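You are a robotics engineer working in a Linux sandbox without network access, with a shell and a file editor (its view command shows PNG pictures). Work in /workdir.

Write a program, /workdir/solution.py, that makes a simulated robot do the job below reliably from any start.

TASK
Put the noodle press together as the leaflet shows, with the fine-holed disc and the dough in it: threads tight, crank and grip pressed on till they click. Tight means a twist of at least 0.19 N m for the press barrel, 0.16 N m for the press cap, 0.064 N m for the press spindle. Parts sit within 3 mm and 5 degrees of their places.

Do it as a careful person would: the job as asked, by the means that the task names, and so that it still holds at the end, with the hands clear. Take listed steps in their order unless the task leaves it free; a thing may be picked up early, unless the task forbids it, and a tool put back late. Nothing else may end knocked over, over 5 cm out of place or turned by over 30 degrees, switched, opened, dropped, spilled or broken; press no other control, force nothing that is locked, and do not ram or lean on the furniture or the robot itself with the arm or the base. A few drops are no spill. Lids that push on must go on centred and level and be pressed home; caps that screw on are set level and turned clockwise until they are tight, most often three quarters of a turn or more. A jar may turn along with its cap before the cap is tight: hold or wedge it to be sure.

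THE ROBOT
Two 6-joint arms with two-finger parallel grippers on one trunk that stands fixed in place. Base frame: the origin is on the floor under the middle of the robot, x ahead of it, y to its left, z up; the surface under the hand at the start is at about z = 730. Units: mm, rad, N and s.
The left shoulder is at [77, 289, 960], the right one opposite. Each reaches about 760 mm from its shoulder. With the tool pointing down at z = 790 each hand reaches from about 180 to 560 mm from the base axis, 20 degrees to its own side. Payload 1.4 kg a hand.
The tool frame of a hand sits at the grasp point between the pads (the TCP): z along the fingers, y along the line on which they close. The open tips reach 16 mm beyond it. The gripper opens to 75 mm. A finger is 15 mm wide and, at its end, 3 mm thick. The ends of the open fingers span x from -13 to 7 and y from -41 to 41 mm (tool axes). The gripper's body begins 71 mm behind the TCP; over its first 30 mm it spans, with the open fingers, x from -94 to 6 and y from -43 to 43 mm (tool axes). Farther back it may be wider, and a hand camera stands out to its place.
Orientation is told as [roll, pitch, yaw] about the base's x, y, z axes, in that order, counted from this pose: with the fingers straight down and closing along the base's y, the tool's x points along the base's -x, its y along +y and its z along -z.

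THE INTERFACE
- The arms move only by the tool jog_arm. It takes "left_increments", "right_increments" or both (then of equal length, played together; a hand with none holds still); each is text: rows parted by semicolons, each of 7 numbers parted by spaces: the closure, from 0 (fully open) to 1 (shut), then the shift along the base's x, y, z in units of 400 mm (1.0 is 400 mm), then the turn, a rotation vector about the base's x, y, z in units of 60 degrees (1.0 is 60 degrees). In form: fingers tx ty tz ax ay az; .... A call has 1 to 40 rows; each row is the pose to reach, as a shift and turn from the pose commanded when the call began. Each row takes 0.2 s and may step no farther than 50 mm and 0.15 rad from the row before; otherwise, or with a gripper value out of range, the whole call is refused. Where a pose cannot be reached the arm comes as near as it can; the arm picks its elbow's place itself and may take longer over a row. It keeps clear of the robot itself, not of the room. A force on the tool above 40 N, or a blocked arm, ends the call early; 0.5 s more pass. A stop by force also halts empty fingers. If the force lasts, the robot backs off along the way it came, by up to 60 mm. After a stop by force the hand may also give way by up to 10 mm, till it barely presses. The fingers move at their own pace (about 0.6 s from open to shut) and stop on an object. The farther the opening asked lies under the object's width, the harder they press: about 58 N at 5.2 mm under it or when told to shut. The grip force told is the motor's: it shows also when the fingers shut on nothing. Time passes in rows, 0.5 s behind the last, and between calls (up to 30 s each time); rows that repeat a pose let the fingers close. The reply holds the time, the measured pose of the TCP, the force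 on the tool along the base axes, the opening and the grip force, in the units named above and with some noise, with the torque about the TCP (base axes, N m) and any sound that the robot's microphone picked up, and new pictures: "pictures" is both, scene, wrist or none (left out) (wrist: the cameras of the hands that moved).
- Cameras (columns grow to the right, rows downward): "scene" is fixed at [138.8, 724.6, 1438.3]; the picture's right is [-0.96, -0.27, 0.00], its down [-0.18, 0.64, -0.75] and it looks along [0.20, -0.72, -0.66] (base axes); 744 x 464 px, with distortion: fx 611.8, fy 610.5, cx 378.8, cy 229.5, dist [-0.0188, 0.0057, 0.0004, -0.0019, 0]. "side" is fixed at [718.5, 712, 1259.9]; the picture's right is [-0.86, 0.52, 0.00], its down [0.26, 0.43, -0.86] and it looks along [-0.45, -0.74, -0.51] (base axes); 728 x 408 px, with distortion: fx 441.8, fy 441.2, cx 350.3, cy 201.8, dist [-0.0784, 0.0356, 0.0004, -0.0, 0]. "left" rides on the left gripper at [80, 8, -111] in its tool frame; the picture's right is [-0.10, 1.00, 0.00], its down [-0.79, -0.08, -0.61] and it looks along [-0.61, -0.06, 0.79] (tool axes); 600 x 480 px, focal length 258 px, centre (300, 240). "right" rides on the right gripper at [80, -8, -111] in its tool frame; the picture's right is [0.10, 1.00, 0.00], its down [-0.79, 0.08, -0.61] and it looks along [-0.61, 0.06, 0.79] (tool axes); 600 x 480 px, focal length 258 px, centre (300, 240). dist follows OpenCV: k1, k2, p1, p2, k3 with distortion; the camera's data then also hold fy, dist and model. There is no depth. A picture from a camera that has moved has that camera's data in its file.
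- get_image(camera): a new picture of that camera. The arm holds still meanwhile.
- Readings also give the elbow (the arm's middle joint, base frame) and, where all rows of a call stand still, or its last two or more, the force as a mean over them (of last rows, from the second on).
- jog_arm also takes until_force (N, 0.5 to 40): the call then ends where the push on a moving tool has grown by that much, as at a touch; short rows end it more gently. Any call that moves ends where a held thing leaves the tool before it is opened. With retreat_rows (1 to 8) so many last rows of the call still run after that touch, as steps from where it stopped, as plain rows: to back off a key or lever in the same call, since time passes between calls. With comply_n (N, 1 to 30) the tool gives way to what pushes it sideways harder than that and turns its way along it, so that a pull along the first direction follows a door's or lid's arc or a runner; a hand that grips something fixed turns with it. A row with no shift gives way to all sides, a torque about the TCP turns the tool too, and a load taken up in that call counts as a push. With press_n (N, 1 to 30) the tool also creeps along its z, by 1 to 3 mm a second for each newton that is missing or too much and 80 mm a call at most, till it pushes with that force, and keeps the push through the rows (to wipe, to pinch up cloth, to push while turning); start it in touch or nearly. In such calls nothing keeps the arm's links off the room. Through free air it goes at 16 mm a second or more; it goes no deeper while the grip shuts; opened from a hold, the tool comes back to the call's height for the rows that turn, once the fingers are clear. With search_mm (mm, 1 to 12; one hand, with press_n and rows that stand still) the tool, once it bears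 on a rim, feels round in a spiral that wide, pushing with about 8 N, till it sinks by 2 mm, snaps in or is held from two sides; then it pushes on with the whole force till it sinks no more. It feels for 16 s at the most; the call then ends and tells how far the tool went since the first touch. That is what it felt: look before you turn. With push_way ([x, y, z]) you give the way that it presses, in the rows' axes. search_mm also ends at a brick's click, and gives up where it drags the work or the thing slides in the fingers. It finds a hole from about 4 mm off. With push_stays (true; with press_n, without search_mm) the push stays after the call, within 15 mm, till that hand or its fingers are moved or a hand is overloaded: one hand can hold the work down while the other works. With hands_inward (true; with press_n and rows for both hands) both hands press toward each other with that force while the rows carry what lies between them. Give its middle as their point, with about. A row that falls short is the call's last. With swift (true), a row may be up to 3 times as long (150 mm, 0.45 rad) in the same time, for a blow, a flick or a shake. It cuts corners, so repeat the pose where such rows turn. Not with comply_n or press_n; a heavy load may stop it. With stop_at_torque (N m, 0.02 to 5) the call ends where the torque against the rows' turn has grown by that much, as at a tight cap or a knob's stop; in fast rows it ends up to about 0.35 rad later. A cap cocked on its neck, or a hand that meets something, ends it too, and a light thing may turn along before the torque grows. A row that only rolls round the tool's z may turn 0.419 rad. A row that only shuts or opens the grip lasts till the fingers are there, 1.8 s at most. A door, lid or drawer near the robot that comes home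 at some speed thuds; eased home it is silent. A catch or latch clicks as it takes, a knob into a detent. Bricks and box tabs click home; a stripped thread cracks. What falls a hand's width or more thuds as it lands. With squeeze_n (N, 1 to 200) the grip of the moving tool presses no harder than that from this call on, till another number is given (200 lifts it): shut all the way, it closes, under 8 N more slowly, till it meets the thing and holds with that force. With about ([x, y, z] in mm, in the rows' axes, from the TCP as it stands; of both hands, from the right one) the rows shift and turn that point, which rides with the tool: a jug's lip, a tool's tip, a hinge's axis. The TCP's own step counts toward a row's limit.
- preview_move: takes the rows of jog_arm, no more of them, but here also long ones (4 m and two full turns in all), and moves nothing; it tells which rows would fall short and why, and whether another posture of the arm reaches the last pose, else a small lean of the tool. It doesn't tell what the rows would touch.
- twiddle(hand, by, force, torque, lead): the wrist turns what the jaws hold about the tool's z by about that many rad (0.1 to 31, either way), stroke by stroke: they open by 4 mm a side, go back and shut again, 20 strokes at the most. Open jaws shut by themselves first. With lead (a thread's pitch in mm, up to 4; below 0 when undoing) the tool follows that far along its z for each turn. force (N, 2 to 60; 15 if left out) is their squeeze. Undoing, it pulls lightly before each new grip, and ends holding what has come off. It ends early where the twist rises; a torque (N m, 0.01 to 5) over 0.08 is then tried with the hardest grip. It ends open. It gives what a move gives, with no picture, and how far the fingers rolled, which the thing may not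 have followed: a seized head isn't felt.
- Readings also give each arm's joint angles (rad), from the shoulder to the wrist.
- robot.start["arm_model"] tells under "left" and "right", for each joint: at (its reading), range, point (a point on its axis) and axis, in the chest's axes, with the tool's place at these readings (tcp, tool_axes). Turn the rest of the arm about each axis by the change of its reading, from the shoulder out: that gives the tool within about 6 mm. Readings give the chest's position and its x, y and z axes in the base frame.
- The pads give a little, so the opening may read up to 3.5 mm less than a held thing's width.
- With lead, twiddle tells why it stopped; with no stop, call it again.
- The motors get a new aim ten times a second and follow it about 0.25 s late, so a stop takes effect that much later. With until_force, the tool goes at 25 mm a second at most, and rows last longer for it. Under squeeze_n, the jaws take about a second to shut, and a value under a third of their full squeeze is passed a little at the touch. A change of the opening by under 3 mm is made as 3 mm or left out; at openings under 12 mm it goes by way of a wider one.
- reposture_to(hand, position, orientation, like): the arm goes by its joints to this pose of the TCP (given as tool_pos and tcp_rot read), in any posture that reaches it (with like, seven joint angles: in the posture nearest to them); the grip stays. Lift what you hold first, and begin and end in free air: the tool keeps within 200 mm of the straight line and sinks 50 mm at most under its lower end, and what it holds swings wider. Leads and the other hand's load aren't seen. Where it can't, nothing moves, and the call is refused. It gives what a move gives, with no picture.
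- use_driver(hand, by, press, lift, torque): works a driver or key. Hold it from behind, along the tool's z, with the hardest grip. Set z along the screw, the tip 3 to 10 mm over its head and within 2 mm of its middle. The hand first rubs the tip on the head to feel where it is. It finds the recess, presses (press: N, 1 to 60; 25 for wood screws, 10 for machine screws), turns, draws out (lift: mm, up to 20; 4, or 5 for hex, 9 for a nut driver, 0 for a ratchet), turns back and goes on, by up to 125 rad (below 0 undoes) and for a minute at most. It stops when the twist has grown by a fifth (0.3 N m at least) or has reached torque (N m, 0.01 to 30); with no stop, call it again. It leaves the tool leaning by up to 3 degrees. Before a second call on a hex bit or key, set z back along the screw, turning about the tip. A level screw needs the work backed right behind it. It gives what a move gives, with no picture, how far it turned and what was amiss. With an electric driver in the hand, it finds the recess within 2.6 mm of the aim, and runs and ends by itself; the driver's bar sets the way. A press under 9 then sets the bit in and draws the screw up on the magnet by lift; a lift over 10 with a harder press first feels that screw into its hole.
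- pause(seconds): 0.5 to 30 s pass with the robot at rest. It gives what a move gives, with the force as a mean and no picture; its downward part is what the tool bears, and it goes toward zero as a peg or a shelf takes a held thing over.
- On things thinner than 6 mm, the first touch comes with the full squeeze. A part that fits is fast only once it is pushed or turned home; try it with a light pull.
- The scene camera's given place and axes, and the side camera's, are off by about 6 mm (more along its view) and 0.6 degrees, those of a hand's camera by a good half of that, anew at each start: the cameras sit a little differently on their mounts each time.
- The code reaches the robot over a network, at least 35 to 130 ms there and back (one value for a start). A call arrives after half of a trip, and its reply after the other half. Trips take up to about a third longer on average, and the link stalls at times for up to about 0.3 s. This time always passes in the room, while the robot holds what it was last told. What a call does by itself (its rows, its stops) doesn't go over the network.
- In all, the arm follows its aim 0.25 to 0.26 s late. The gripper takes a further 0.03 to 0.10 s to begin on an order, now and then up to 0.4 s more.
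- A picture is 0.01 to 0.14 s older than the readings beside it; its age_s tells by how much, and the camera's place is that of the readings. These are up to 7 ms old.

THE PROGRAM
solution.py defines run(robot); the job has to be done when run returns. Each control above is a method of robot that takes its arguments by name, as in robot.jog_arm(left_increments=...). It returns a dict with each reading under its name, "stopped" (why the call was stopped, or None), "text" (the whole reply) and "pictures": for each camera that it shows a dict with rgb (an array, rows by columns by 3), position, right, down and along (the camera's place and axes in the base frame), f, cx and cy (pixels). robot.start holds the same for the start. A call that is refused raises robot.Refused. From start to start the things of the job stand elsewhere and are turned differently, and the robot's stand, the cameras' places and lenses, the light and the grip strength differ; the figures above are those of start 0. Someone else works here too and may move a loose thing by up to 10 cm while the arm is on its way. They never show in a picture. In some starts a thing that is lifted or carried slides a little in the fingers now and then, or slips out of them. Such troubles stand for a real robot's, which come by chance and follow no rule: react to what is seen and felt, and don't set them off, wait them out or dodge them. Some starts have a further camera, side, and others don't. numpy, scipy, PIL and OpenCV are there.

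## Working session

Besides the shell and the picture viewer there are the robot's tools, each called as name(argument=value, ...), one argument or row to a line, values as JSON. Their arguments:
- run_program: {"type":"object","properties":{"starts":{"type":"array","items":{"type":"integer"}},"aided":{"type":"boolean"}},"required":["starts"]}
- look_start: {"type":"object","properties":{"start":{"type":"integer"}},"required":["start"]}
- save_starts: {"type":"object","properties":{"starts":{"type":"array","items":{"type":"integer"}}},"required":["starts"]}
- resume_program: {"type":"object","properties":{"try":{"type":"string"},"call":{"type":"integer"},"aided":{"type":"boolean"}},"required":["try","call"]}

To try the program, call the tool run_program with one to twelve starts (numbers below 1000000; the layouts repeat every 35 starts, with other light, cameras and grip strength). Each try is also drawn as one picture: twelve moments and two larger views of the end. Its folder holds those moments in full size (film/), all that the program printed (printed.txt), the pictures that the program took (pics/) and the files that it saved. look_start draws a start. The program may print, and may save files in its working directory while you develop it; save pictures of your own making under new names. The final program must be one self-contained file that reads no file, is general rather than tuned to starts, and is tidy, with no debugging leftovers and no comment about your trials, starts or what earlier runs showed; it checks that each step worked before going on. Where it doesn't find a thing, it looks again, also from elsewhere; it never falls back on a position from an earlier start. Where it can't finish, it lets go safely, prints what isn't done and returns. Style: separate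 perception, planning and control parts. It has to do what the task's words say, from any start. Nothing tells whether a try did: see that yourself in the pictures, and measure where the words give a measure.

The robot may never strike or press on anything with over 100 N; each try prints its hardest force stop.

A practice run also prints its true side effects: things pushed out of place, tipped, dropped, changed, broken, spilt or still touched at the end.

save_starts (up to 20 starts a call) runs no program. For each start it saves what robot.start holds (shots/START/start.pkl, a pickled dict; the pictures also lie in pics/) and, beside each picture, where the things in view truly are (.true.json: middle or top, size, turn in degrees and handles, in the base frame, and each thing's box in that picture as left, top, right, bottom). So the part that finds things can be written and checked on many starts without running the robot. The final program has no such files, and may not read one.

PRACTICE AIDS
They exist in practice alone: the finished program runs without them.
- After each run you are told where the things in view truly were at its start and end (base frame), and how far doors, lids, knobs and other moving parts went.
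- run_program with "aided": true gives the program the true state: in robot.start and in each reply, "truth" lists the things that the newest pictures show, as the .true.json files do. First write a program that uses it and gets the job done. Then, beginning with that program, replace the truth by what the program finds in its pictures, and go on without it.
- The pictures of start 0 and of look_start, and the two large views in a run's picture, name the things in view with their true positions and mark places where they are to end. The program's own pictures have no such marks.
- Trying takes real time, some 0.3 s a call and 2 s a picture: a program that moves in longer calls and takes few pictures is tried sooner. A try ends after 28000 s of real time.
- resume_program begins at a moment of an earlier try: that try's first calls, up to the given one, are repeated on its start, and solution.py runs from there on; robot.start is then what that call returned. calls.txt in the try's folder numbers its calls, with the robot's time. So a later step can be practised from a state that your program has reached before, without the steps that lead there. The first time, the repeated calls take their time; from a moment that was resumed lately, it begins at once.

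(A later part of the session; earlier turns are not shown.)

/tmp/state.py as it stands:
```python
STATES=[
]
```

```bash
cd /workdir; cat src/40_room.py src/30_find.py; cat dev/h.py; cat dev/go.sh
```

```text
# =============================================================================
# Planning: room for the arms
# =============================================================================

# Spheres (x, z, radius) that fill a finger, and (x, y, z, radius) that cover the rest of the right hand.
FINGER_SPHERES = np.array([(x, z, radius) for z, radius, row in (
    (14.3, 1.7, (5, -1.5, -8)), (8, 2.8, (4, -5, -13)), (0, 3.8, (3, -7, -17)), (-10, 5, (2, -11, -25)),
    (-22, 6.5, (0, -16, -33)), (-36, 9.5, (-2, -25, -47)), (-52, 12.5, (-5, -35, -62)), (-66, 13, (-6, -45, -82)))
    for x in row], float)
BODY_SPHERES = np.array([(x, y, -92, 22) for x in (-70, -44, -14) for y in (-28, 0, 28)]
                        + [(-44, 0, z, 37) for z in (-125, -155, -185)]
                        + [(10, -3, -116, 13), (45, -5, -120, 13), (88, -8, -124, 26)], float)
WRIST = np.array([[-44.0, 0.0, -166.0]])
PILLAR, PILLAR_RADIUS = np.array([-120.0, 0.0]), 95.0
FAR = 80.0


@dataclass
class Posture:
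    """An arm's joint angles, its opening, and what it carries (with the pose in the tool's frame)."""

    q: np.ndarray
    opening: float = FULL_OPENING
    cargo: Thing = None


class Room:
    """What stands where, and how much room that leaves an arm.

    All clearances are reckoned so that TIGHT is just enough to grasp by, and WIDE enough to travel by.
    """

    TIGHT, WIDE = 5.0, 24.0
    JOINT_ROOM = 0.07

    def __init__(self, calibration):
        self.calibration, self.chains = calibration, calibration.chains
        self.things = {}
        self.postures = {}
        self.random = np.random.default_rng(0)

    def take(self, name):
        """Takes a part off the list of things, and returns it; what it lay on stays."""
        thing = self.things.pop(name)
        if thing.support:
            self.things[name + "'s support"] = thing.support
        return thing

    def put(self, name, thing):
        """Enters a part in the list of things; what it lies on counts as a piece of it."""
        self.things[name] = thing
        if thing.support:
            self.things.pop(name + "'s support", None)

    def spheres(self, side, posture):
        """Centres (..., n, 3) and radii of spheres round the fingers, the hand, the wrist and the links."""
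        x, z, radius = FINGER_SPHERES.T
        hand = np.vstack([np.c_[x, sign * (posture.opening / 2 + radius), z, radius] for sign in (1, -1)]
                         + [BODY_SPHERES * np.r_[MIRROR[side], 1]])
        points, _, tool = self.chains[side].joints(posture.q)
        wrist = place(tool, WRIST)
        shares = np.array([0.0, 0.3, 0.6, 0.85])[:, None]
        links = [wrist + 1.6 * (points[..., 4:5, :] - wrist)]
        links += [points[..., j:j + 1, :] + shares * (points[..., j - 1:j, :] - points[..., j:j + 1, :]) for j in (3, 2)]
        return np.concatenate([place(tool, hand[:, :3])] + links, -2), np.r_[hand[:, 3], 42, [50] * 8], tool

    def floor(self, points, spread=0.0):
        """The height of the board or table under points."""
        return BOARD_TOP + floor_height(place(inverse(self.calibration.board_pose), points), spread)

    def _behind(self, points):
        """Distance from what may stand behind the board: the leaning leaflet, and pots past its end."""
        x, y, z = np.moveaxis(place(inverse(self.calibration.board_pose), points), -1, 0)
        x = x - BOARD_HALF[0] - 30
        slope = 0.58 * (z + BOARD_TOP - TABLE_TOP) - 0.81 * x
        return np.minimum(slope, np.maximum.reduce([-x, BOARD_HALF[1] - np.abs(y), z - 240]))

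    @staticmethod
    def from_thing(thing, centres, radii):
        out = np.full(centres.shape[:-1], FAR)
        radii = np.broadcast_to(radii, out.shape)
        near = np.sum((centres - thing.middle) ** 2, -1) < (thing.shape.radius + radii + 40) ** 2
        out[near] = thing.shape.distance(place(inverse(thing.pose), centres[near])) - radii[near]
        return out.min(-1)

    @staticmethod
    def _between(centres, radii, other_centres, other_radii):
        squares = (np.sum(centres ** 2, -1)[..., None] + np.sum(other_centres ** 2, -1)[..., None, :]
                   - 2 * centres @ np.swapaxes(other_centres, -1, -2))
        return (np.sqrt(np.maximum(squares, 0)) - radii[:, None] - other_radii).min((-1, -2))

    def clearance(self, side, posture, close=(), skip=(), others=None):
        """The arm's least clearance in each of the posture's joint angles (n, 6); -FAR where out of range.

        It may come very near the things named in close; others is the other arm's posture.
        """
        out = np.full(len(posture.q), -FAR)
        able = self.chains[side].room(posture.q) > self.JOINT_ROOM
        if not able.any():
            return out
        centres, radii, tool = self.spheres(side, Posture(posture.q[able], posture.opening))
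        coarse = np.r_[1, 15:25, 25, 39:len(radii)]
        hand, links = coarse[:-8], coarse[-4:]
        least = np.minimum.reduce([
            (centres[..., 2] - radii - self.floor(centres, radii + 3)).min(-1) + 4,
            (self._behind(centres) - radii).min(-1),
            (PLATFORM.distance(centres[:, hand]) - radii[hand]).min(-1) - 5,
            (np.linalg.norm(centres[..., :2] - PILLAR, axis=-1) - radii).min(-1) - PILLAR_RADIUS,
            np.linalg.norm((place(tool, WRIST)[:, 0] - self.chains[side].base)[:, :2], axis=1) - 60,
            self._between(centres[:, hand], radii[hand], centres[:, links], radii[links]),
            self._between(centres[:, hand], radii[hand], self.chains[side].base + np.outer([-50, 20], Z), np.full(2, 85.0))])
        other_centres, other_radii, _ = self.spheres(other_side(side), others or self.postures[other_side(side)])
        least = np.minimum(least, self._between(centres[:, coarse], radii[coarse], other_centres[coarse], other_radii[coarse]) - 12)
        cargo = None if posture.cargo is None else place(tool @ posture.cargo.pose, posture.cargo.shape.corners)
        if cargo is not None:
            least = np.minimum.reduce([least, (cargo[..., 2] - self.floor(cargo)).min(-1) + 8, self._behind(cargo).min(-1) + 15,
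                                       PLATFORM.distance(cargo).min(-1),
                                       self._between(cargo, np.zeros(cargo.shape[1]), other_centres, other_radii)])
        for name, thing in self.things.items():
            if name not in skip:
                ease = self.TIGHT * (name in close)
                least = np.minimum(least, self.from_thing(thing, centres, radii) + ease)
                if cargo is not None and name not in close:
                    least = np.minimum(least, self.from_thing(thing, cargo, 0.0))
        out[able] = least
        return out

    def overlooks(self, side, tools, point):
        """Whether the hand's camera sees past the robot's platform to a point and its surroundings."""
        eyes = (tools @ self.calibration.mount(side))[..., :3, 3]
        share = np.clip((eyes[..., 2] - PLATFORM.high[2]) / np.maximum(eyes[..., 2] - point[2], 1), 0, 1)
        return eyes[..., 0] + share * (point[0] - 30 - eyes[..., 0]) > PLATFORM.high[0]

    def hidden(self, eyes, points):
        """For each eye, the share of the points that lie behind some loose thing."""
        hit = np.zeros(len(eyes) * len(points), bool)
        for name, thing in self.things.items():
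            if name != "ring":
                starts, ends = (place(inverse(thing.pose), a) for a in (np.repeat(eyes, len(points), 0), np.tile(points, (len(eyes), 1))))
                hit |= thing.shape.blocks(starts, unit(ends - starts), np.linalg.norm(ends - starts, axis=1))
        return hit.reshape(len(eyes), len(points)).mean(1)

    def grounded(self, thing):
        """The thing's pose, raised if it is thought to lie below the board's or the table's top."""
        points = place(thing.pose, thing.shape.corners)
        return shifted(thing.pose, max(0.0, (self.floor(points, -5.0) - points[:, 2]).max()) * Z)

    def footing(self, thing, skip=()):
        """How far a thing that is set down lies from the others and from the board's borders."""
        points = place(thing.pose, thing.shape.corners)
        inside = BOARD_HALF - np.abs(place(inverse(self.calibration.board_pose), points)[:, :2])
        return min([inside.min() + 20] + [float(self.from_thing(other, points, 0.0))
                                          for name, other in self.things.items() if name not in skip])

    def steps(self, side, corners, stride=28.0):
        """Joint angles, a row apart, along straight pieces in joint space."""
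        out = []
        for a, b in zip(corners, corners[1:]):
            tools = self.chains[side].fk(np.linspace(a, b, 5))
            length = np.linalg.norm(np.diff(tools[:, :3, 3], axis=0), axis=1).sum()
            count = int(max(length, 300 * np.abs(b - a).max(), 260 * gap(tools[0], tools[-1])[1]) / stride) + 1
            out.append(np.linspace(a, b, count + 1)[1:])
        return np.vstack(out)

    def route(self, side, goal):
        """Joint angles, a row apart, from the arm's present posture to goal; None if there is no way.

        The way keeps WIDE clear of everything, but near its ends it need only gain clearance steadily.
        """
        now, chain = self.postures[side], self.chains[side]
        ends = np.clip([now.q, goal], chain.low + self.JOINT_ROOM + 0.01, chain.high - self.JOINT_ROOM - 0.01)

        def clearance(q):
            return self.clearance(side, Posture(q, now.opening, now.cargo))

        def spare(q):
            away = np.maximum(np.linalg.norm(chain.fk(q)[:, None, :3, 3] - tools[:, :3, 3], axis=-1), 300 * np.abs(q[:, None] - ends).max(-1))
            return clearance(q) + 1.5 - np.minimum(self.WIDE, (np.maximum(at_ends, -10) + 0.18 * away).min(1))

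        if not np.abs(ends[1] - goal).max() < 0.08:
            return None
        tools, at_ends = chain.fk(ends), clearance(ends)
        if at_ends[1] < -10:
            return None
        raised = [chain.ik(shifted(tools, height * Z)) for height in (40, 90, 150)] + [chain.ik(tools @ pose([0, 0, -50]))]
        raised += [ends - lift * np.array([0, 1, back, 0, 0, 0]) for lift in (0.15, 0.3, 0.5) for back in (0, -0.8)]
        scatter = self.random.normal(0, [0.3, 0.4, 0.4, 0.5, 0.4, 0.6], (400, 6)) * self.random.uniform(0.2, 1.3, (400, 1))
        vias = np.vstack(raised + [np.linspace(*ends, 400) + scatter])
        vias = vias[chain.room(vias) > self.JOINT_ROOM]
        for slack in (0, 8):
            nodes = np.vstack([ends, vias[spare(vias) > -slack]])
            corners = shortest_way(nodes * [1.5, 1.5, 1.2, 0.6, 0.6, 0.3], lambda a, b: spare(self.steps(side, nodes[[a, b]], 14.0)).min() > -slack)
            if corners:
                return self.steps(side, nodes[corners])
        return None


def shortest_way(nodes, passable, tries=500):
    """The nodes' numbers on the shortest way from the first node to the second, over legs that are passable; [] if none."""
    lengths = np.linalg.norm(nodes[:, None] - nodes, axis=-1) + 0.1
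    passed = set()
    for _ in range(tries):
        before, way = dijkstra(lengths, indices=1, return_predecessors=True)[1], [0]
        while way[-1] > 1 or len(way) == 1:
            way.append(before[way[-1]])
        if way[-1] != 1:
            break
        for a, b in zip(way, way[1:]):
            if (a, b) not in passed and not passable(a, b):
                lengths[a, b] = lengths[b, a] = 0
                break
            passed.add((a, b))
        else:
            return way
    return []
# =============================================================================
# Perception: finding the parts
# =============================================================================

YELLOW, RED, PLAIN = np.eye(3)
UPRIGHT, UPSIDE_DOWN, ON_SIDE, ON_FLANK = np.eye(3), turn(np.pi * X), turn(np.pi / 2 * Y), turn(np.pi / 2 * X)


@dataclass
class Rest:
    """A way for a part to lie: its axes, how many headings differ, how unusual it is, and what it lies on."""

    axes: np.ndarray
    headings: int = 1
    oddity: float = 0.0
    support: str = None
    height: float = 0.0

    def shape(self, name):
        return SHAPES[name].joined(SHAPES[self.support], pose(-self.height * Z)) if self.support else SHAPES[name]

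    def poses(self, shape):
        """The shape's poses with its middle over the origin."""
        axes = turn(np.linspace(0, 2 * np.pi, self.headings, endpoint=False)[:, None] * Z) @ self.axes
        lowest = (shape.corners @ self.axes.T)[:, 2].min()
        return pose(-(axes @ shape.middle) * [1, 1, 0] - lowest * Z, axes)


# The colours of each part, and its ways to lie.
LOOKS = {
    "ring": (YELLOW + RED, [Rest(UPRIGHT, 36)]),
    "press": (YELLOW + RED, [Rest(UPRIGHT, 36)]),
    "barrel": (YELLOW, [Rest(ON_SIDE, 24), Rest(UPRIGHT)]),
    "dough": (YELLOW, [Rest(UPRIGHT), Rest(ON_SIDE, 24)]),
    "cap": (YELLOW, [Rest(UPRIGHT), Rest(UPSIDE_DOWN, oddity=0.1)]),
    "piston": (YELLOW, [Rest(UPRIGHT), Rest(UPSIDE_DOWN, oddity=0.1)]),
    "disc": (YELLOW, [Rest(UPRIGHT, support="post", height=10), Rest(UPRIGHT, oddity=0.1)]),
    "grip": (RED, [Rest(ON_SIDE, 24), Rest(UPRIGHT, oddity=0.1)]),
    "spindle": (PLAIN, [Rest(UPRIGHT, 24, support="block"), Rest(ON_SIDE, 36, 0.15)]),
    "crank": (PLAIN, [Rest(UPRIGHT, 36, support="bar", height=8), Rest(UPRIGHT, 36, 0.15), Rest(ON_FLANK, 36, 0.15), Rest(ON_FLANK.T, 36, 0.15)]),
}


@dataclass
class Sighting(Thing):
    """A place where a part may be."""

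    name: str
    rest: Rest
    tilted: bool = False
    score: float = 0.0

    @property
    def support(self):
        return self.rest.support and Thing(SHAPES[self.rest.support], self.pose @ pose(-self.rest.height * Z))

    def overlaps(self, other):
        points = place(inverse(other.pose) @ self.pose, self.shape.probes[0])
        return np.linalg.norm(self.middle - other.middle) < 18 or np.mean(other.shape.distance(points) < 0) > 0.04


def floor_height(local, spread=0.0):
    """The height of the board or the table under points; both in the board's frame."""
    return np.where(np.all(np.abs(local[..., :2]) < BOARD_HALF + np.asarray(spread)[..., None], -1), 0.0, TABLE_TOP - BOARD_TOP)


class Volume:
    """The space over the workplace, carved by pictures: how surely each cell holds something of each colour."""

    CELL = 3.5
    LOW, HIGH = np.array([-250.0, -490.0, -14.0]), np.array([330.0, 490.0, 130.0])

    def __init__(self, board_pose, shots):
        self.board_pose = board_pose
        self.random = np.random.default_rng(0)
        lines = [np.arange(a, b, self.CELL, dtype=np.float32) for a, b in zip(self.LOW, self.HIGH)]
        self.cells = np.stack(np.meshgrid(*lines, indexing="ij"), -1)
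        slices = self.cells.reshape(len(self.cells), -1, 3)
        tallies = np.zeros(slices.shape[:2] + (6,), np.float32)
        for shot in shots:
            materials = shot.materials()
            for points, tally in zip(slices, tallies):
                self._vote(shot, materials, points, tally)
        self.filled = np.empty_like(self.cells)
        for filled, tally in zip(self.filled.reshape(slices.shape), tallies):
            filled[:] = ramp(tally[:, :3] / (tally[:, [4, 4, 5]] + 0.1), 0.25, 0.7) * ramp(tally[:, 3:4] / (tally[:, 4:5] + 0.1), 0.4, 0.05)

    def _vote(self, shot, materials, points, tally):
        """Adds what a shot shows at points to their tally: yellow, red, plain, empty, all votes, and those that could be plain."""
        camera = (inverse(self.board_pose) @ shot.camera).astype(np.float32)
        live = np.flatnonzero((tally[:, 3] < 2.5) & ((points - camera[:3, 3]) @ camera[:3, 2] > 40))
        pixels = shot.project(points[live], camera)
        seen = shot.sees(pixels)
        rays = points[live[seen]] - camera[:3, 3]
        yellow, red, table, board = sample(materials, pixels[seen]).T
        over_board = floor_height(camera[:3, 3] + rays * camera[2, 3] / np.maximum(-rays[:, 2:], 1e-3), -4.0) == 0
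        empty = np.where(over_board, board, np.maximum(board, table))
        plain = (1 - yellow) * (1 - red) * (1 - empty)
        weight = 300 / np.maximum(np.linalg.norm(rays, axis=1), 200)
        tally[live[seen]] += weight[:, None] * np.c_[yellow, red, plain * over_board, empty, np.ones(len(rays)), np.where(over_board, 1, 1 - plain)]

    def clear(self, thing, margin=5.0):
        """Empties the cells that a known thing accounts for."""
        shape, where = thing.shape, inverse(self.board_pose) @ thing.pose
        near = np.argwhere(self.filled.any(-1))
        points = place(inverse(where), self.cells[tuple(near.T)])
        close = shape.distance(points) < margin + 22
        near, points = near[close], points[close]
        planes = ConvexHull(shape.corners).equations
        inside = (points @ planes[:, :3].T + planes[:, 3]).max(1) < margin
        self.filled[tuple(near[inside].T)] = 0

    def _scores(self, grid, shape, poses, order):
        def mean(some, points):
            return ndimage.map_coordinates(grid, np.moveaxis((place(some, points) - self.LOW) / self.CELL, -1, 0), order=order).mean(-1)

        inner, shell = shape.probes
        return np.concatenate([mean(some, inner) - 0.8 * mean(some, shell) for some in np.array_split(poses, len(poses) // 500 + 1)])

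    def _refine(self, grid, shape, where, free):
        """Climbs from a pose to the best one near it: on its level, or else free to tilt and rise."""
        spread = np.array([4, 4, 4, 0.2, 0.2, 0.15] if free else [3, 3, 0, 0, 0, 0.08])
        for scale in np.geomspace(1.0, 0.15, 14 if free else 6):
            steps = np.vstack([np.zeros(6), self.random.normal(0, scale * spread, (80, 6))])
            middle = place(where, shape.middle[None])[0]
            poses = pose(middle + steps[:, :3], turn(steps[:, 3:])) @ pose(-middle) @ where
            corners = place(poses, shape.corners)
            sunk = (floor_height(corners, -3.0) - corners[..., 2]).max(-1)
            scores = self._scores(grid, shape, poses, 1) - 0.02 * free * np.maximum(np.abs(sunk) - 1.5, 0)
            where = poses[scores.argmax()]
        return scores.max(), where

    def sightings(self, name, count, fallen):
        """The likeliest ways for a part to lie at each of count places; one that has fallen may lean on anything."""
        colour, rests = LOOKS[name]
        grid = np.minimum(self.filled @ colour.astype(np.float32), 1)
        spots = self.cells[::2, ::2, 0][ndimage.maximum_filter(grid[:, :, :14].max(2), 3)[::2, ::2] > 0.5]
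        spots[:, 2] = floor_height(spots)
        shapes = [rest.shape(name) for rest in rests]
        origins = [rest.poses(shape) for rest, shape in zip(rests, shapes)]
        scores = [np.array([self._scores(grid, shape, shifted(origin, spots), 0) for origin in poses])
                  for shape, poses in zip(shapes, origins)]
        best = np.max([each.max(0) - rest.oddity for each, rest in zip(scores, rests)], 0)
        out = []
        for _ in range(count):
            if best.max(initial=0) < 0.15:
                break
            near = np.linalg.norm(spots - spots[best.argmax()], axis=1) < max(SHAPES[name].radius, 30)
            best[near] = 0
            for rest, shape, poses, each in zip(rests, shapes, origins, scores):
                k, spot = np.unravel_index(np.where(near, each, -1).argmax(), each.shape)
                overhangs = np.any(np.abs(spots[spot, :2]) > BOARD_HALF - 0.4 * shape.radius)
                for tilted in (False, True) if (overhangs or fallen) and not rest.support else (False,):
                    score, where = self._refine(grid, shape, shifted(poses[k], spots[spot]), tilted)
                    out.append(Sighting(shape, self.board_pose @ where, name, rest, tilted, score - rest.oddity - 0.07 * tilted))
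        return out


def resting_belief(thing, shift=8.0, spin=0.15, tilt=0.008):
    """A belief about a thing that rests on something, which is the less level the greater tilt is."""
    return Belief(thing.shape, thing.pose, [shift, shift, max(1.5, 25 * tilt), tilt, tilt, spin], pose(thing.middle))


def nearest_shots(thing, shots, count):
    """The nearest shots that show a thing."""
    def distance(shot):
        ahead = (thing.middle - shot.camera[:3, 3]) @ shot.camera[:3, 2] > 40
        share = shot.sees(shot.project(place(thing.pose, thing.shape.corners))).mean()
        return np.linalg.norm(thing.middle - shot.camera[:3, 3]) / share ** 2 if ahead and share > 0.5 else np.inf

    return sorted((shot for shot in shots if distance(shot) < np.inf), key=distance)[:count]


def end_for_end(thing):
    """The pose of a long part that lies the other way round."""
    long_axis = thing.pose[:3, np.ptp(thing.shape.corners, axis=0).argmax()]
    across = np.cross(long_axis, np.cross(Z, long_axis)) if abs(long_axis[2]) < 0.99 else X
    return turned(thing.pose, np.pi * unit(across), thing.middle)


def confirm(sighting, shots):
    """Lays a sighting on the edges in the shots, and adds to its score how well they agree."""
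    shots = nearest_shots(sighting, shots, 4)
    options = [sighting.pose] + [end_for_end(sighting)] * (sighting.name == "crank" or sighting.rest.axes is ON_SIDE and sighting.name in ("grip", "spindle"))
    beliefs = [resting_belief(Thing(sighting.shape, where), 3, 0.1, 0.2 if sighting.tilted else 0.008) for where in options]
    for belief in beliefs:
        fit_shapes([belief], shots, (5, 2.5), shakes=0.7)
    best = max(beliefs, key=lambda belief: belief.match)
    sighting.pose, sighting.score = best.pose, sighting.score + best.match


def find_parts(board_pose, shots, wanted, known=()):
    """Sightings for the wanted parts (a name may come several times) that agree with each other and with known things."""
    volume, wanted, chosen = Volume(board_pose, shots), list(wanted), []
    for thing in known:
        volume.clear(thing)
    for least in (1.3, 1.0, 0.75):
        candidates = []
        for name in dict.fromkeys(wanted):
            found = volume.sightings(name, 2 + wanted.count(name), bool(known))
            top = max([sighting.score for sighting in found], default=0)
            candidates += [sighting for sighting in found if sighting.score > top - 0.25]
        for sighting in candidates:
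            confirm(sighting, shots)
        for sighting in sorted(candidates, key=lambda sighting: -sighting.score):
            if sighting.name in wanted and sighting.score > least and not any(sighting.overlaps(other) for other in chosen):
                wanted.remove(sighting.name)
                chosen.append(sighting)
                volume.clear(sighting)
    return chosen
# harness for the whole job: logging, fit pictures, marks (pickled Job) ; STATE resumes
import io
NAMES={'ring':'press ring','disc':'fine-holed disc','barrel':'press barrel','dough':'dough roll','piston':'press piston','cap':'press cap','spindle':'press spindle','crank':'press crank','grip':'wooden crank grip'}
rad=np.radians; REC=[None]; FITS=open('fits.pkls','wb'); JOB=[None]; LOG=open('log.txt','w'); T0=time.time()
def log(*a): print(REC[0].n,*a,file=LOG,flush=True)
_print=print
def print(*a,**k):
    _print(*a,**k)
    if 'file' not in k: _print(REC[0].n,'PRINT',*a,file=LOG,flush=True)
def shape_name(sh): return next((k for k,v in SHAPES.items() if v.solids[0].__dict__.get('table',v.solids[0]) is sh.solids[0].__dict__.get('table',sh.solids[0]) or k=='crank' and len(sh.holes)),'x')
def tr(*ns): return '; '.join('%s %s y%s t%s %s'%((n,)+tuple(REC[0].truth[NAMES[n]][k] for k in('centre','yaw','tilt','foot_top_z'))) for n in ns if NAMES[n] in REC[0].truth).replace('.0','')
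def extra(r): return [l[:150] for l in r['text'].split('\n') if not any(l.startswith(k) for k in('t:','left_','right_','chest','left joints','right joints','stops so'))]
def st(H): return '%s pos %s F %s T %s w %s gf %s %s'%(H.side,H.pose[:3,3].round(1),H.force,H.torque,H.opening,H.reply[H.side+'_gripper_force'],extra(H.reply))
_fit=fit_shapes; QUIET=[0]
def fit_shapes(bs,shots,reaches=(7,3,2),screens=(),shakes=None):
    pre=[(b.pose,b.spread,b.pivot,b.step) for b in bs]
    cams=_fit(bs,shots,reaches,screens,shakes)
    if QUIET[0]: return cams
    n=REC[0].n; label='_'.join(shape_name(b.shape) for b in bs)
    cv2.imwrite('v%03d_%s.jpg'%(n,label),np.hstack([overlay(x,bs,c,screens) for x,c in zip(shots,cams)]))
    FITS.write(pickle.dumps(dumps(dict(n=n,label=label,shots=[dict(pack(x),free=np.packbits(x.free),frame=np.packbits(x.frame)) for x in shots],cams=cams,bs=bs,pre=pre,screens=screens,reaches=reaches,shakes=shakes,truth=dict(REC[0].truth)))))
    for b in bs: log('   fit',shape_name(b.shape),b.step[:3].round(1),np.degrees(b.step[3:]).round(1),'m %.2f s %.2f'%(b.match,b.seen))
    return cams
def hook(cls,name,before=None,after=None):
    f=getattr(cls,name)
    def g(s,*a,**k):
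        if before: before(s,*a,**k)
        r=f(s,*a,**k)
        if after: after(s,r,*a,**k)
        return r
    setattr(cls,name,g)
def mark(name):
    j=JOB[0]; j.room.calibration.shots=[]; j.room.calibration.finger_pixels={}
    for h in j.mover.hands.values(): h.reply={k:v for k,v in h.reply.items() if k not in('pictures','truth','arm_model')}
    open('state_%s.txt'%name,'w').write(base64.b64encode(dumps((REC[0].n,j))).decode()); log('MARK',name,'t %.0f wall %.0f'%(max(h.reply['t'] for h in j.mover.hands.values()),time.time()-T0))
def _stock(s,r,shots,names):
    QUIET[0]=0; log('stock missing',r,{n:(t.middle.round().astype(int).tolist(),round(float(t.score),2)) for n,t in s.room.things.items() if hasattr(t,'score')})
def _pre_stock(s,shots,names):
    QUIET[0]=1
    if REC[0].n>60: open('stock%d.pkl'%REC[0].n,'wb').write(dumps(([pack(x) for x in shots],names,s.room.things,s.calibration.board_pose,dict(REC[0].truth))))
hook(Scout,'take_stock',_pre_stock,_stock)
hook(GraspPlanner,'transfers',None,lambda s,T,name,*a:log('plan',name,[(t.side,int(round(np.degrees(t.hold.tilt))),round(t.hold.height),t.hold.depth,t.goal[:3,3].round().astype(int).tolist(),round(t.goal[2,2])) for t in T]))
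hook(SitePlanner,'sites',None,lambda s,r,*a:log('site',r[0][0][:2,3].round(),'%.0f'%np.degrees(heading(r[0][0][:3,0])),r[0][1]))
hook(SitePlanner,'stroke',None,lambda s,r,h,c,o:None)
hook(Mover,'pick',None,lambda s,h,name,t:log('picked',st(h),tr(name)))
hook(Mover,'set_down',None,lambda s,r,h,g,*a:log('set down',g.pose[:3,3].round()))
hook(Fitter,'_offset',None,lambda s,o,step,h,*a,**k:log('  off',o[:3,3].round(1),np.degrees(turn_vector(o[:3,:3])).round(1),'F',h.force,tr(step.name,*{'disc':['ring'],'barrel':['ring'],'crank':['spindle'],'spindle':['cap'],'grip':['crank']}.get(step.name,['barrel']))))
hook(Fitter,'_enter',lambda s,step,*a:mark(step.name+'_over'),lambda s,r,step,h,*a:log('enter',r,st(h)))
hook(Hand,'swing',None,lambda s,r,c,a,*x,**k:log('  swing %.1f'%a,st(s)))
hook(Hand,'push',None,lambda s,r,a,f,p:log('  push %.0f'%-f[2],st(s)))
hook(Fitter,'_follow_press',None,lambda s,r,*a:log('  press',s.ring.pose[:3,3].round(1),'%.1f'%list(s.places.values())[-1][2,3],tr(list(s.places)[-1],'ring')))
hook(Fitter,'tighten_up',lambda s:mark('tighten'))
hook(Fitter,'_read_square',None,lambda s,r,*a:log('square %.1f'%np.degrees(heading((s.ring.pose@s.places['spindle'])[:3,0])),tr('spindle')))
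hook(Fitter,'screw',lambda s,step:mark(step.name+'_on'))
hook(Fitter,'inspect',None,lambda s,o,step,*a:log('inspect',step.name,None if o is None else (o[:3,3].round(1),np.degrees(turn_vector(o[:3,:3])).round(1),'yaw %.1f'%np.degrees(heading((s.ring.pose@s.places[step.name])[:3,0]))),tr(step.name,'ring')))
hook(Job,'insist',lambda s,step:mark(step.name))
MOST_TROUBLES=5; TROUBLES=[0]
hook(Fitter,'_leave',lambda s,step,*a:mark(step.name+'_in'))
hook(Fitter,'sweep_in',None,lambda s,r:log('swept',tr('disc','ring')))
class Enough(BaseException): pass
def traced(cls,name):
    f=getattr(cls,name)
    def g(s,*a,**k):
        try: return f(s,*a,**k)
        except Trouble: raise
        except Exception:
            import traceback; log('CRASH',traceback.format_exc()); raise
    setattr(cls,name,g)
for _n in ('do','recover','find_things'): traced(Job,_n)
def _count(s,step):
    TROUBLES[0]+=1
    if TROUBLES[0]>MOST_TROUBLES: raise Enough
hook(Job,'recover',_count)
def run(robot):
    REC[0]=r=Rec(robot)
    try:
        if robot.start['t']>1:
            r.n,JOB[0]=min((loads(base64.b64decode(x)) for x in STATES),key=lambda x:abs(max(h.reply['t'] for h in x[1].mover.hands.values())-robot.start['t']))
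            try: (globals().get('script') or Job.carry_on)(JOB[0])
            except Trouble as e: print('Gave up',e)
        else: JOB[0]=Job(r); JOB[0].run()
    except Enough: log('ENOUGH')
    except Exception:
        import traceback; log(traceback.format_exc()); _print('CRASH',traceback.format_exc().splitlines()[-1])
    finally: r.save(); FITS.close(); log('END wall %.0f'%(time.time()-T0))
#!/bin/bash
# go.sh [RUNDIR:MARK ...] [script.py] : builds solution.py with the harness; a resumed try takes the state nearest in time
cd /workdir; echo "STATES=[" > /tmp/state.py; extra=""
for a in "$@"; do if [[ $a == *.py ]]; then extra="$extra $a"; else d=$(ls -d runs/${a%%:*}* | head -1); m=${a##*:}
echo "'$(cat $d/state_$m.txt)'," >> /tmp/state.py; echo $d $(grep "MARK $m " $d/log.txt | tail -1); fi; done; echo "]" >> /tmp/state.py
python3 dev/build.py dev/debug.py dev/h.py /tmp/state.py $extra; python3 -m py_compile solution.py
```

```bash
cd /workdir; cat src/44_views.py src/34_follow.py; grep -h "Trouble with\|Giving" runs/03[56]*/log.txt runs/042*/log.txt | cut -d' ' -f3- | sed 's/[0-9]\+/N/g' | cut -c1-120 | sort | uniq -c | sort -rn
```

```text
# =============================================================================
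# Planning: where to look from
# =============================================================================

# Tool positions, and yaw (from the line to the arm's base) and pitch in degrees, that show the whole
# workplace from several sides. They are told for the right hand; the left one mirrors them.
SURVEY = ((230, -210, 970, -30, 10), (470, -110, 970, -30, 25), (450, -170, 940, -90, 10), (400, -330, 920, -70, 25),
          (420, -50, 940, 60, 20), (430, -250, 980, 80, 15), (430, -430, 935, 80, 25), (425, -440, 935, 95, -10),
          (380, -460, 930, 95, 25), (240, -430, 950, 80, -10))
CLEAR_RAY = unit([-0.29, 0.0, 1.0])
WATCH_DIP = 0.45


def survey_poses(chain, side):
    views = np.array(SURVEY, float)
    positions = views[:, :3] * MIRROR[side]
    yaws = heading(positions - chain.base) + MIRROR[side][1] * np.radians(views[:, 3])
    return pose(positions, hand_axes(yaws, np.radians(views[:, 4])))


def swing_way(tool):
    """The way in which a held part may swing, and in which its own hand's camera judges it worst."""
    return tool[:3, 0] - 0.7 * tool[:3, 2]


def viewpoints(room, point, size, others, dip, across=None):
    """Scores, sides and tool poses, the best first, from which an open hand sees what lies within size of a point.

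    others gives, for each side that may look, the posture of the other arm. The view should go down by the
    angle dip and, seen from above, run square to the direction across.
    """
    yaws, pitches, ranges = (a.ravel() for a in np.meshgrid(
        np.radians(np.arange(0, 360, 12)), np.radians(np.arange(-60, 81, 10)), max(180, 2.9 * size) + np.array([0, 30, 60, 90, 130, 180])))
    axes = hand_axes(yaws, pitches)
    rays = axes @ CLEAR_RAY
    merit = -ranges / 25 + 4 * np.minimum(pitches + 0.35, 0) - 7 * np.abs(np.arcsin(-rays[:, 2]) - dip)
    if across is not None:
        merit += 12 * np.abs(np.sin(heading(rays) - heading(across)))
    options = []
    for side, other in others.items():
        tools = pose(point - ranges[:, None] * rays - axes @ room.calibration.mount(side)[:3, 3], axes)
        q = room.chains[side].ik(tools)
        good = (room.clearance(side, Posture(q), others=other) >= room.WIDE) & room.overlooks(side, tools, point)
        centres, radii = (a[2 * len(FINGER_SPHERES):] for a in room.spheres(other_side(side), other)[:2])
        nearest = point - np.clip(rays @ (point - centres).T, 0, ranges[:, None])[..., None] * rays[:, None]
        hidden = ramp((np.linalg.norm(nearest - centres, axis=-1) - radii).min(1), 25, 0)
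        hidden[good] += 2 * room.hidden((point - ranges[:, None] * rays)[good], point + 25 * np.array([X, -X, Y, -Y, -0.6 * Z]))
        score = (merit + 10 * np.minimum(room.chains[side].room(q), 0.3) - 0.5 * np.abs(q[:, 5]) - strain(q) - 20 * hidden
                 + 3 * room.overlooks(side, tools, at_height(pose(point), BOARD_TOP)[:3, 3]))
        options += [(score[k], side, tools[k]) for k in np.flatnonzero(good)]
    chosen = []
    for score, side, tool in sorted(options, key=lambda option: -option[0]):
        if len(chosen) < 6 and all(side != other or gap(tool, near)[0] > 70 for _, other, near in chosen):
            chosen.append((score, side, tool))
    return chosen
# =============================================================================
# Perception: keeping track of things from near
# =============================================================================

def refit(thing, shots, reaches=(12, 32)):
    """A belief about a resting thing that may have shifted, and perhaps turned a little."""
    tilt = 0.05 if thing.tilted else 0.008
    best = None
    for reach in reaches:
        belief = resting_belief(thing, reach / 2, tilt=tilt)
        scan_shape(belief, shots, level_steps(reach, 1.5, (-0.08, -0.04, 0, 0.04, 0.08)))
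        fit_shapes([belief], shots, (5, 3, 2), shakes=0.7 * (len(shots) > 1))
        if best is None or belief.match > best.match + 0.08:
            best = belief
        if best.match > 0.65:
            break
    return best


def still_there(thing, shots):
    """Whether the shots show a resting thing about where it was; if so its pose is brought up to date."""
    shots = nearest_shots(thing, shots, 4)
    belief = refit(thing, shots, (9,))
    if belief.match > 0.6:
        thing.pose = belief.pose
    return belief.match > 0.6


def held_belief(tool, cargo, slide):
    """A belief about what a hand holds: centred by the jaws, free to slide and swing between them."""
    return Belief(cargo.shape, tool @ cargo.pose, [slide, slide / 3, slide, 0.005 * slide, 0.025 * slide, 0.005 * slide],
                  tool @ pose(8 * Z))


def slide_steps(reach, swing):
    """Steps by which a held thing may have slid and swung between the jaws."""
    line = np.arange(-reach, reach + 0.1, 1.5)
    return np.array([(x, 0, z, 0, angle, 0) for x in line for z in line for angle in np.linspace(-swing, swing, 2 * int(swing / 0.037) + 1)])


def refit_held(tool, cargo, shot):
    """A belief about what a hand holds, from its own shot; it has slid far only if that matches much better."""
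    best = None
    for slide, reach, swing in ((3.0, 0, 0), (3.0, 7.5, 0.19), (6.0, 6, 0.6)):
        belief = held_belief(tool, cargo, slide)
        scan_shape(belief, [shot], slide_steps(reach, swing))
        fit_shapes([belief], [shot], (5, 3, 2))
        if best is None or belief.match > best.match + 0.027 * slide:
            best = belief
        if reach and best.match > 0.7:
            break
    return best


def press_belief(ring, height, shift):
    """A belief about the press that lets it lean a little about its axis at a height."""
    return Belief(ring.shape, ring.pose, [shift, shift, 1 + shift / 4, 0.008, 0.008, 0.01 * shift], ring.pose @ pose(height * Z))


def find_press(press, shot, height, screens=(), reach=21):
    """A belief about the press from one shot, which may show it off its place by reach."""
    belief = press_belief(press, height, 0.4 * reach)
    scan_shape(belief, [shot], level_steps(reach, min(reach / 10, 1.5), (-0.08, -0.04, 0, 0.04, 0.08)), screens)
    fit_shapes([belief], [shot], (5, 3, 2), screens)
    return belief


def register(shot, thing, reach, screens=()):
    """Corrects a shot's camera so that it shows a thing where it is taken to be."""
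    view = pose(thing.middle, turn_onto(Z, thing.middle - shot.camera[:3, 3]))
    belief = Belief(thing.shape, thing.pose, [reach / 2, reach / 2, 5, 0.02, 0.02, 0.02], view)
    scan_shape(belief, [shot], level_steps(reach, 1.5), screens)
    fit_shapes([belief], [shot], (5, 3, 2), screens)
    shot.correct(thing.pose @ inverse(belief.pose))


def levelled(where, height):
    """The pose that stands upright and has the same point on its axis at a height."""
    return pose(place(where, height * Z[None])[0] - height * Z, turn(heading(where[:3, 0]) * Z))


def mark_thread(shot, spindle):
    """Blackens the spindle's shaft where the stripes of its thread show it, for its flanks mirror the room and have hardly an edge."""
    def pixels(heights, offsets):
        return shot.project(spindle[:3, 3] + heights[..., None] * spindle[:3, 2] + offsets[..., None] * across)

    across = unit(np.cross(spindle[:3, 2], shot.camera[:3, 3] - spindle[:3, 3]))
    rows, columns = np.mgrid[25:200, -50:51]
    light = np.log(sample(shot.rgb.astype(np.float32), pixels(0.4 * rows, 0.4 * columns)).mean(-1) + 12)
    waves = (light - ndimage.uniform_filter1d(light, 10, axis=0)) * np.exp(2j * np.pi * rows / 10)
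    stripes = 1 - 0.012 / (np.abs(ndimage.gaussian_filter1d(waves, 12, axis=0)) + 0.012)
    slants = np.arange(-0.15, 0.151, 0.005)
    profiles = [ndimage.map_coordinates(stripes, [rows - 25, columns + 50 + slant * (rows - 112)], order=1).mean(0) for slant in slants]
    scores = ndimage.uniform_filter1d(profiles, 27) - 0.5 * ndimage.uniform_filter1d(profiles, 45)
    slant, column = np.unravel_index(scores.argmax(), scores.shape)
    if scores.max() > 0.25:
        heights = np.array([19.0, 19, 88, 88])
        corners = pixels(heights, 0.4 * (column - 50) + slants[slant] * (heights - 45) + np.array([-5, 5, 5, -5]))
        shaft = cv2.fillConvexPoly(np.zeros(shot.free.shape, np.uint8), np.rint(16 * corners).astype(np.int32), 240, cv2.LINE_AA, 4)
        shot.colours *= 1 - shaft[..., None] / 255


class Watch:
    """Follows a held part and the press's mouth in two pictures at a time.

    One is the carrying hand's own. The other hand stands still at the side; the press shows where its camera is.
    """

    def __init__(self, cargo, press, mouth):
        self.cargo, self.press, self.mouth = cargo, press, mouth
        self.side_camera = None

    def update(self, own, side, anew):
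        """Refits both, anew or from the last look. Tells whether the pictures show them."""
        held, press = own.tool @ self.cargo.pose, self.press
        if anew:
            press = find_press(press, own, self.mouth, [(self.cargo.shape, held)])
            side.mask_other_hand(own.tool, own.opening)
            register(side, Thing(press.shape.joined(self.cargo.shape, inverse(press.pose) @ held), press.pose), 27)
        else:
            side.correct(self.side_camera @ inverse(side.camera))
        side.mask_other_hand(own.tool, own.opening)
        if self.cargo.name == "spindle":
            mark_thread(side, held)
        cargo = held_belief(own.tool, self.cargo, 3.0 if anew else 1.2)
        if anew:
            scan_shape(cargo, [own, side], slide_steps(9, 0.23), [(press.shape, press.pose)])
        press = press_belief(press, self.mouth, 2.5)
        cameras = fit_shapes([cargo, press], [own, side], (6, 3, 2), shakes=[0, 2])
        if min(cargo.match, press.match) < 0.5:
            return False
        self.cargo.pose, self.press.pose = inverse(own.tool) @ cargo.pose, levelled(press.pose, self.mouth)
        self.side_camera = self.press.pose @ inverse(press.pose) @ cameras[1]
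        return True
      8 Trouble with the barrel: no hand can bring the barrel to its place.
      6 Trouble with the dough: no hand can bring the dough to its place.
      5 Trouble with the spindle: the left hand cannot take hold of the press.
      5 Trouble with the spindle: no hand can bring the spindle to its place.
      5 Trouble with the dough: the dough is not where it was.
      5 Trouble with the barrel: 'disc'.
      4 Trouble with the grip: no hand can bring the grip to its place.
      4 Trouble with the dough: the jaws closed to N mm on the dough.
      4 Trouble with the cap: the left hand cannot take hold of the press.
      4 Trouble with the cap: the cap does not go in.
      4 Trouble with the barrel: the jaws closed to N mm on the barrel.
      3 Trouble with the piston: the left hand was stopped (the piston slipped out).
      3 Trouble with the dough: the right hand was stopped (the dough slipped out).
      3 Trouble with the crank: the crank is not where it was.
      3 Trouble with the cap: the right hand was stopped (the cap slipped out).
      3 Giving up: the barrel could not be put on. Not done: barrel, dough, piston, cap, spindle, crank, grip.
      2 Trouble with the disc: the right hand was stopped (the ring slipped out).
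      2 Trouble with the crank: the right hand was stopped (the crank slipped out).
      2 Trouble with the cap: the right hand was stopped (stopped in row N (right hand): the held thing left the tool; the comma
      2 Trouble with the barrel: the left hand was stopped (the barrel slipped out).
      2 Trouble with the barrel: the barrel is not where it was.
      2 Giving up: the dough could not be put on. Not done: dough, piston, cap, spindle, crank, grip.
      1 Trouble with the spindle: the spindle cannot be brought over its place.
      1 Trouble with the piston: the right hand was stopped (the piston slipped out).
      1 Trouble with the piston: the piston is not where it was.
      1 Trouble with the piston: no hand can bring the piston to its place.
      1 Trouble with the grip: the right hand was stopped (the grip slipped out).
      1 Trouble with the grip: the grip is not where it was.
      1 Trouble with the dough: the right hand was stopped (out of reach).
      1 Trouble with the dough: the press is not where it was.
      1 Trouble with the dough: the left hand cannot go straight on.
      1 Trouble with the dough: the dough or the press is not to be seen.
      1 Trouble with the crank: the crank sits so askew in the fingers that its place is out of reach.
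      1 Trouble with the cap: the left hand was stopped (the cap slipped out).
      1 Trouble with the cap: the cap is not where it was.
      1 Trouble with the barrel: the press is not to be seen.
      1 Trouble with the barrel: the left hand was stopped (out of reach).
      1 Giving up: the spindle could not be put on. Not done: spindle, crank, grip.
```

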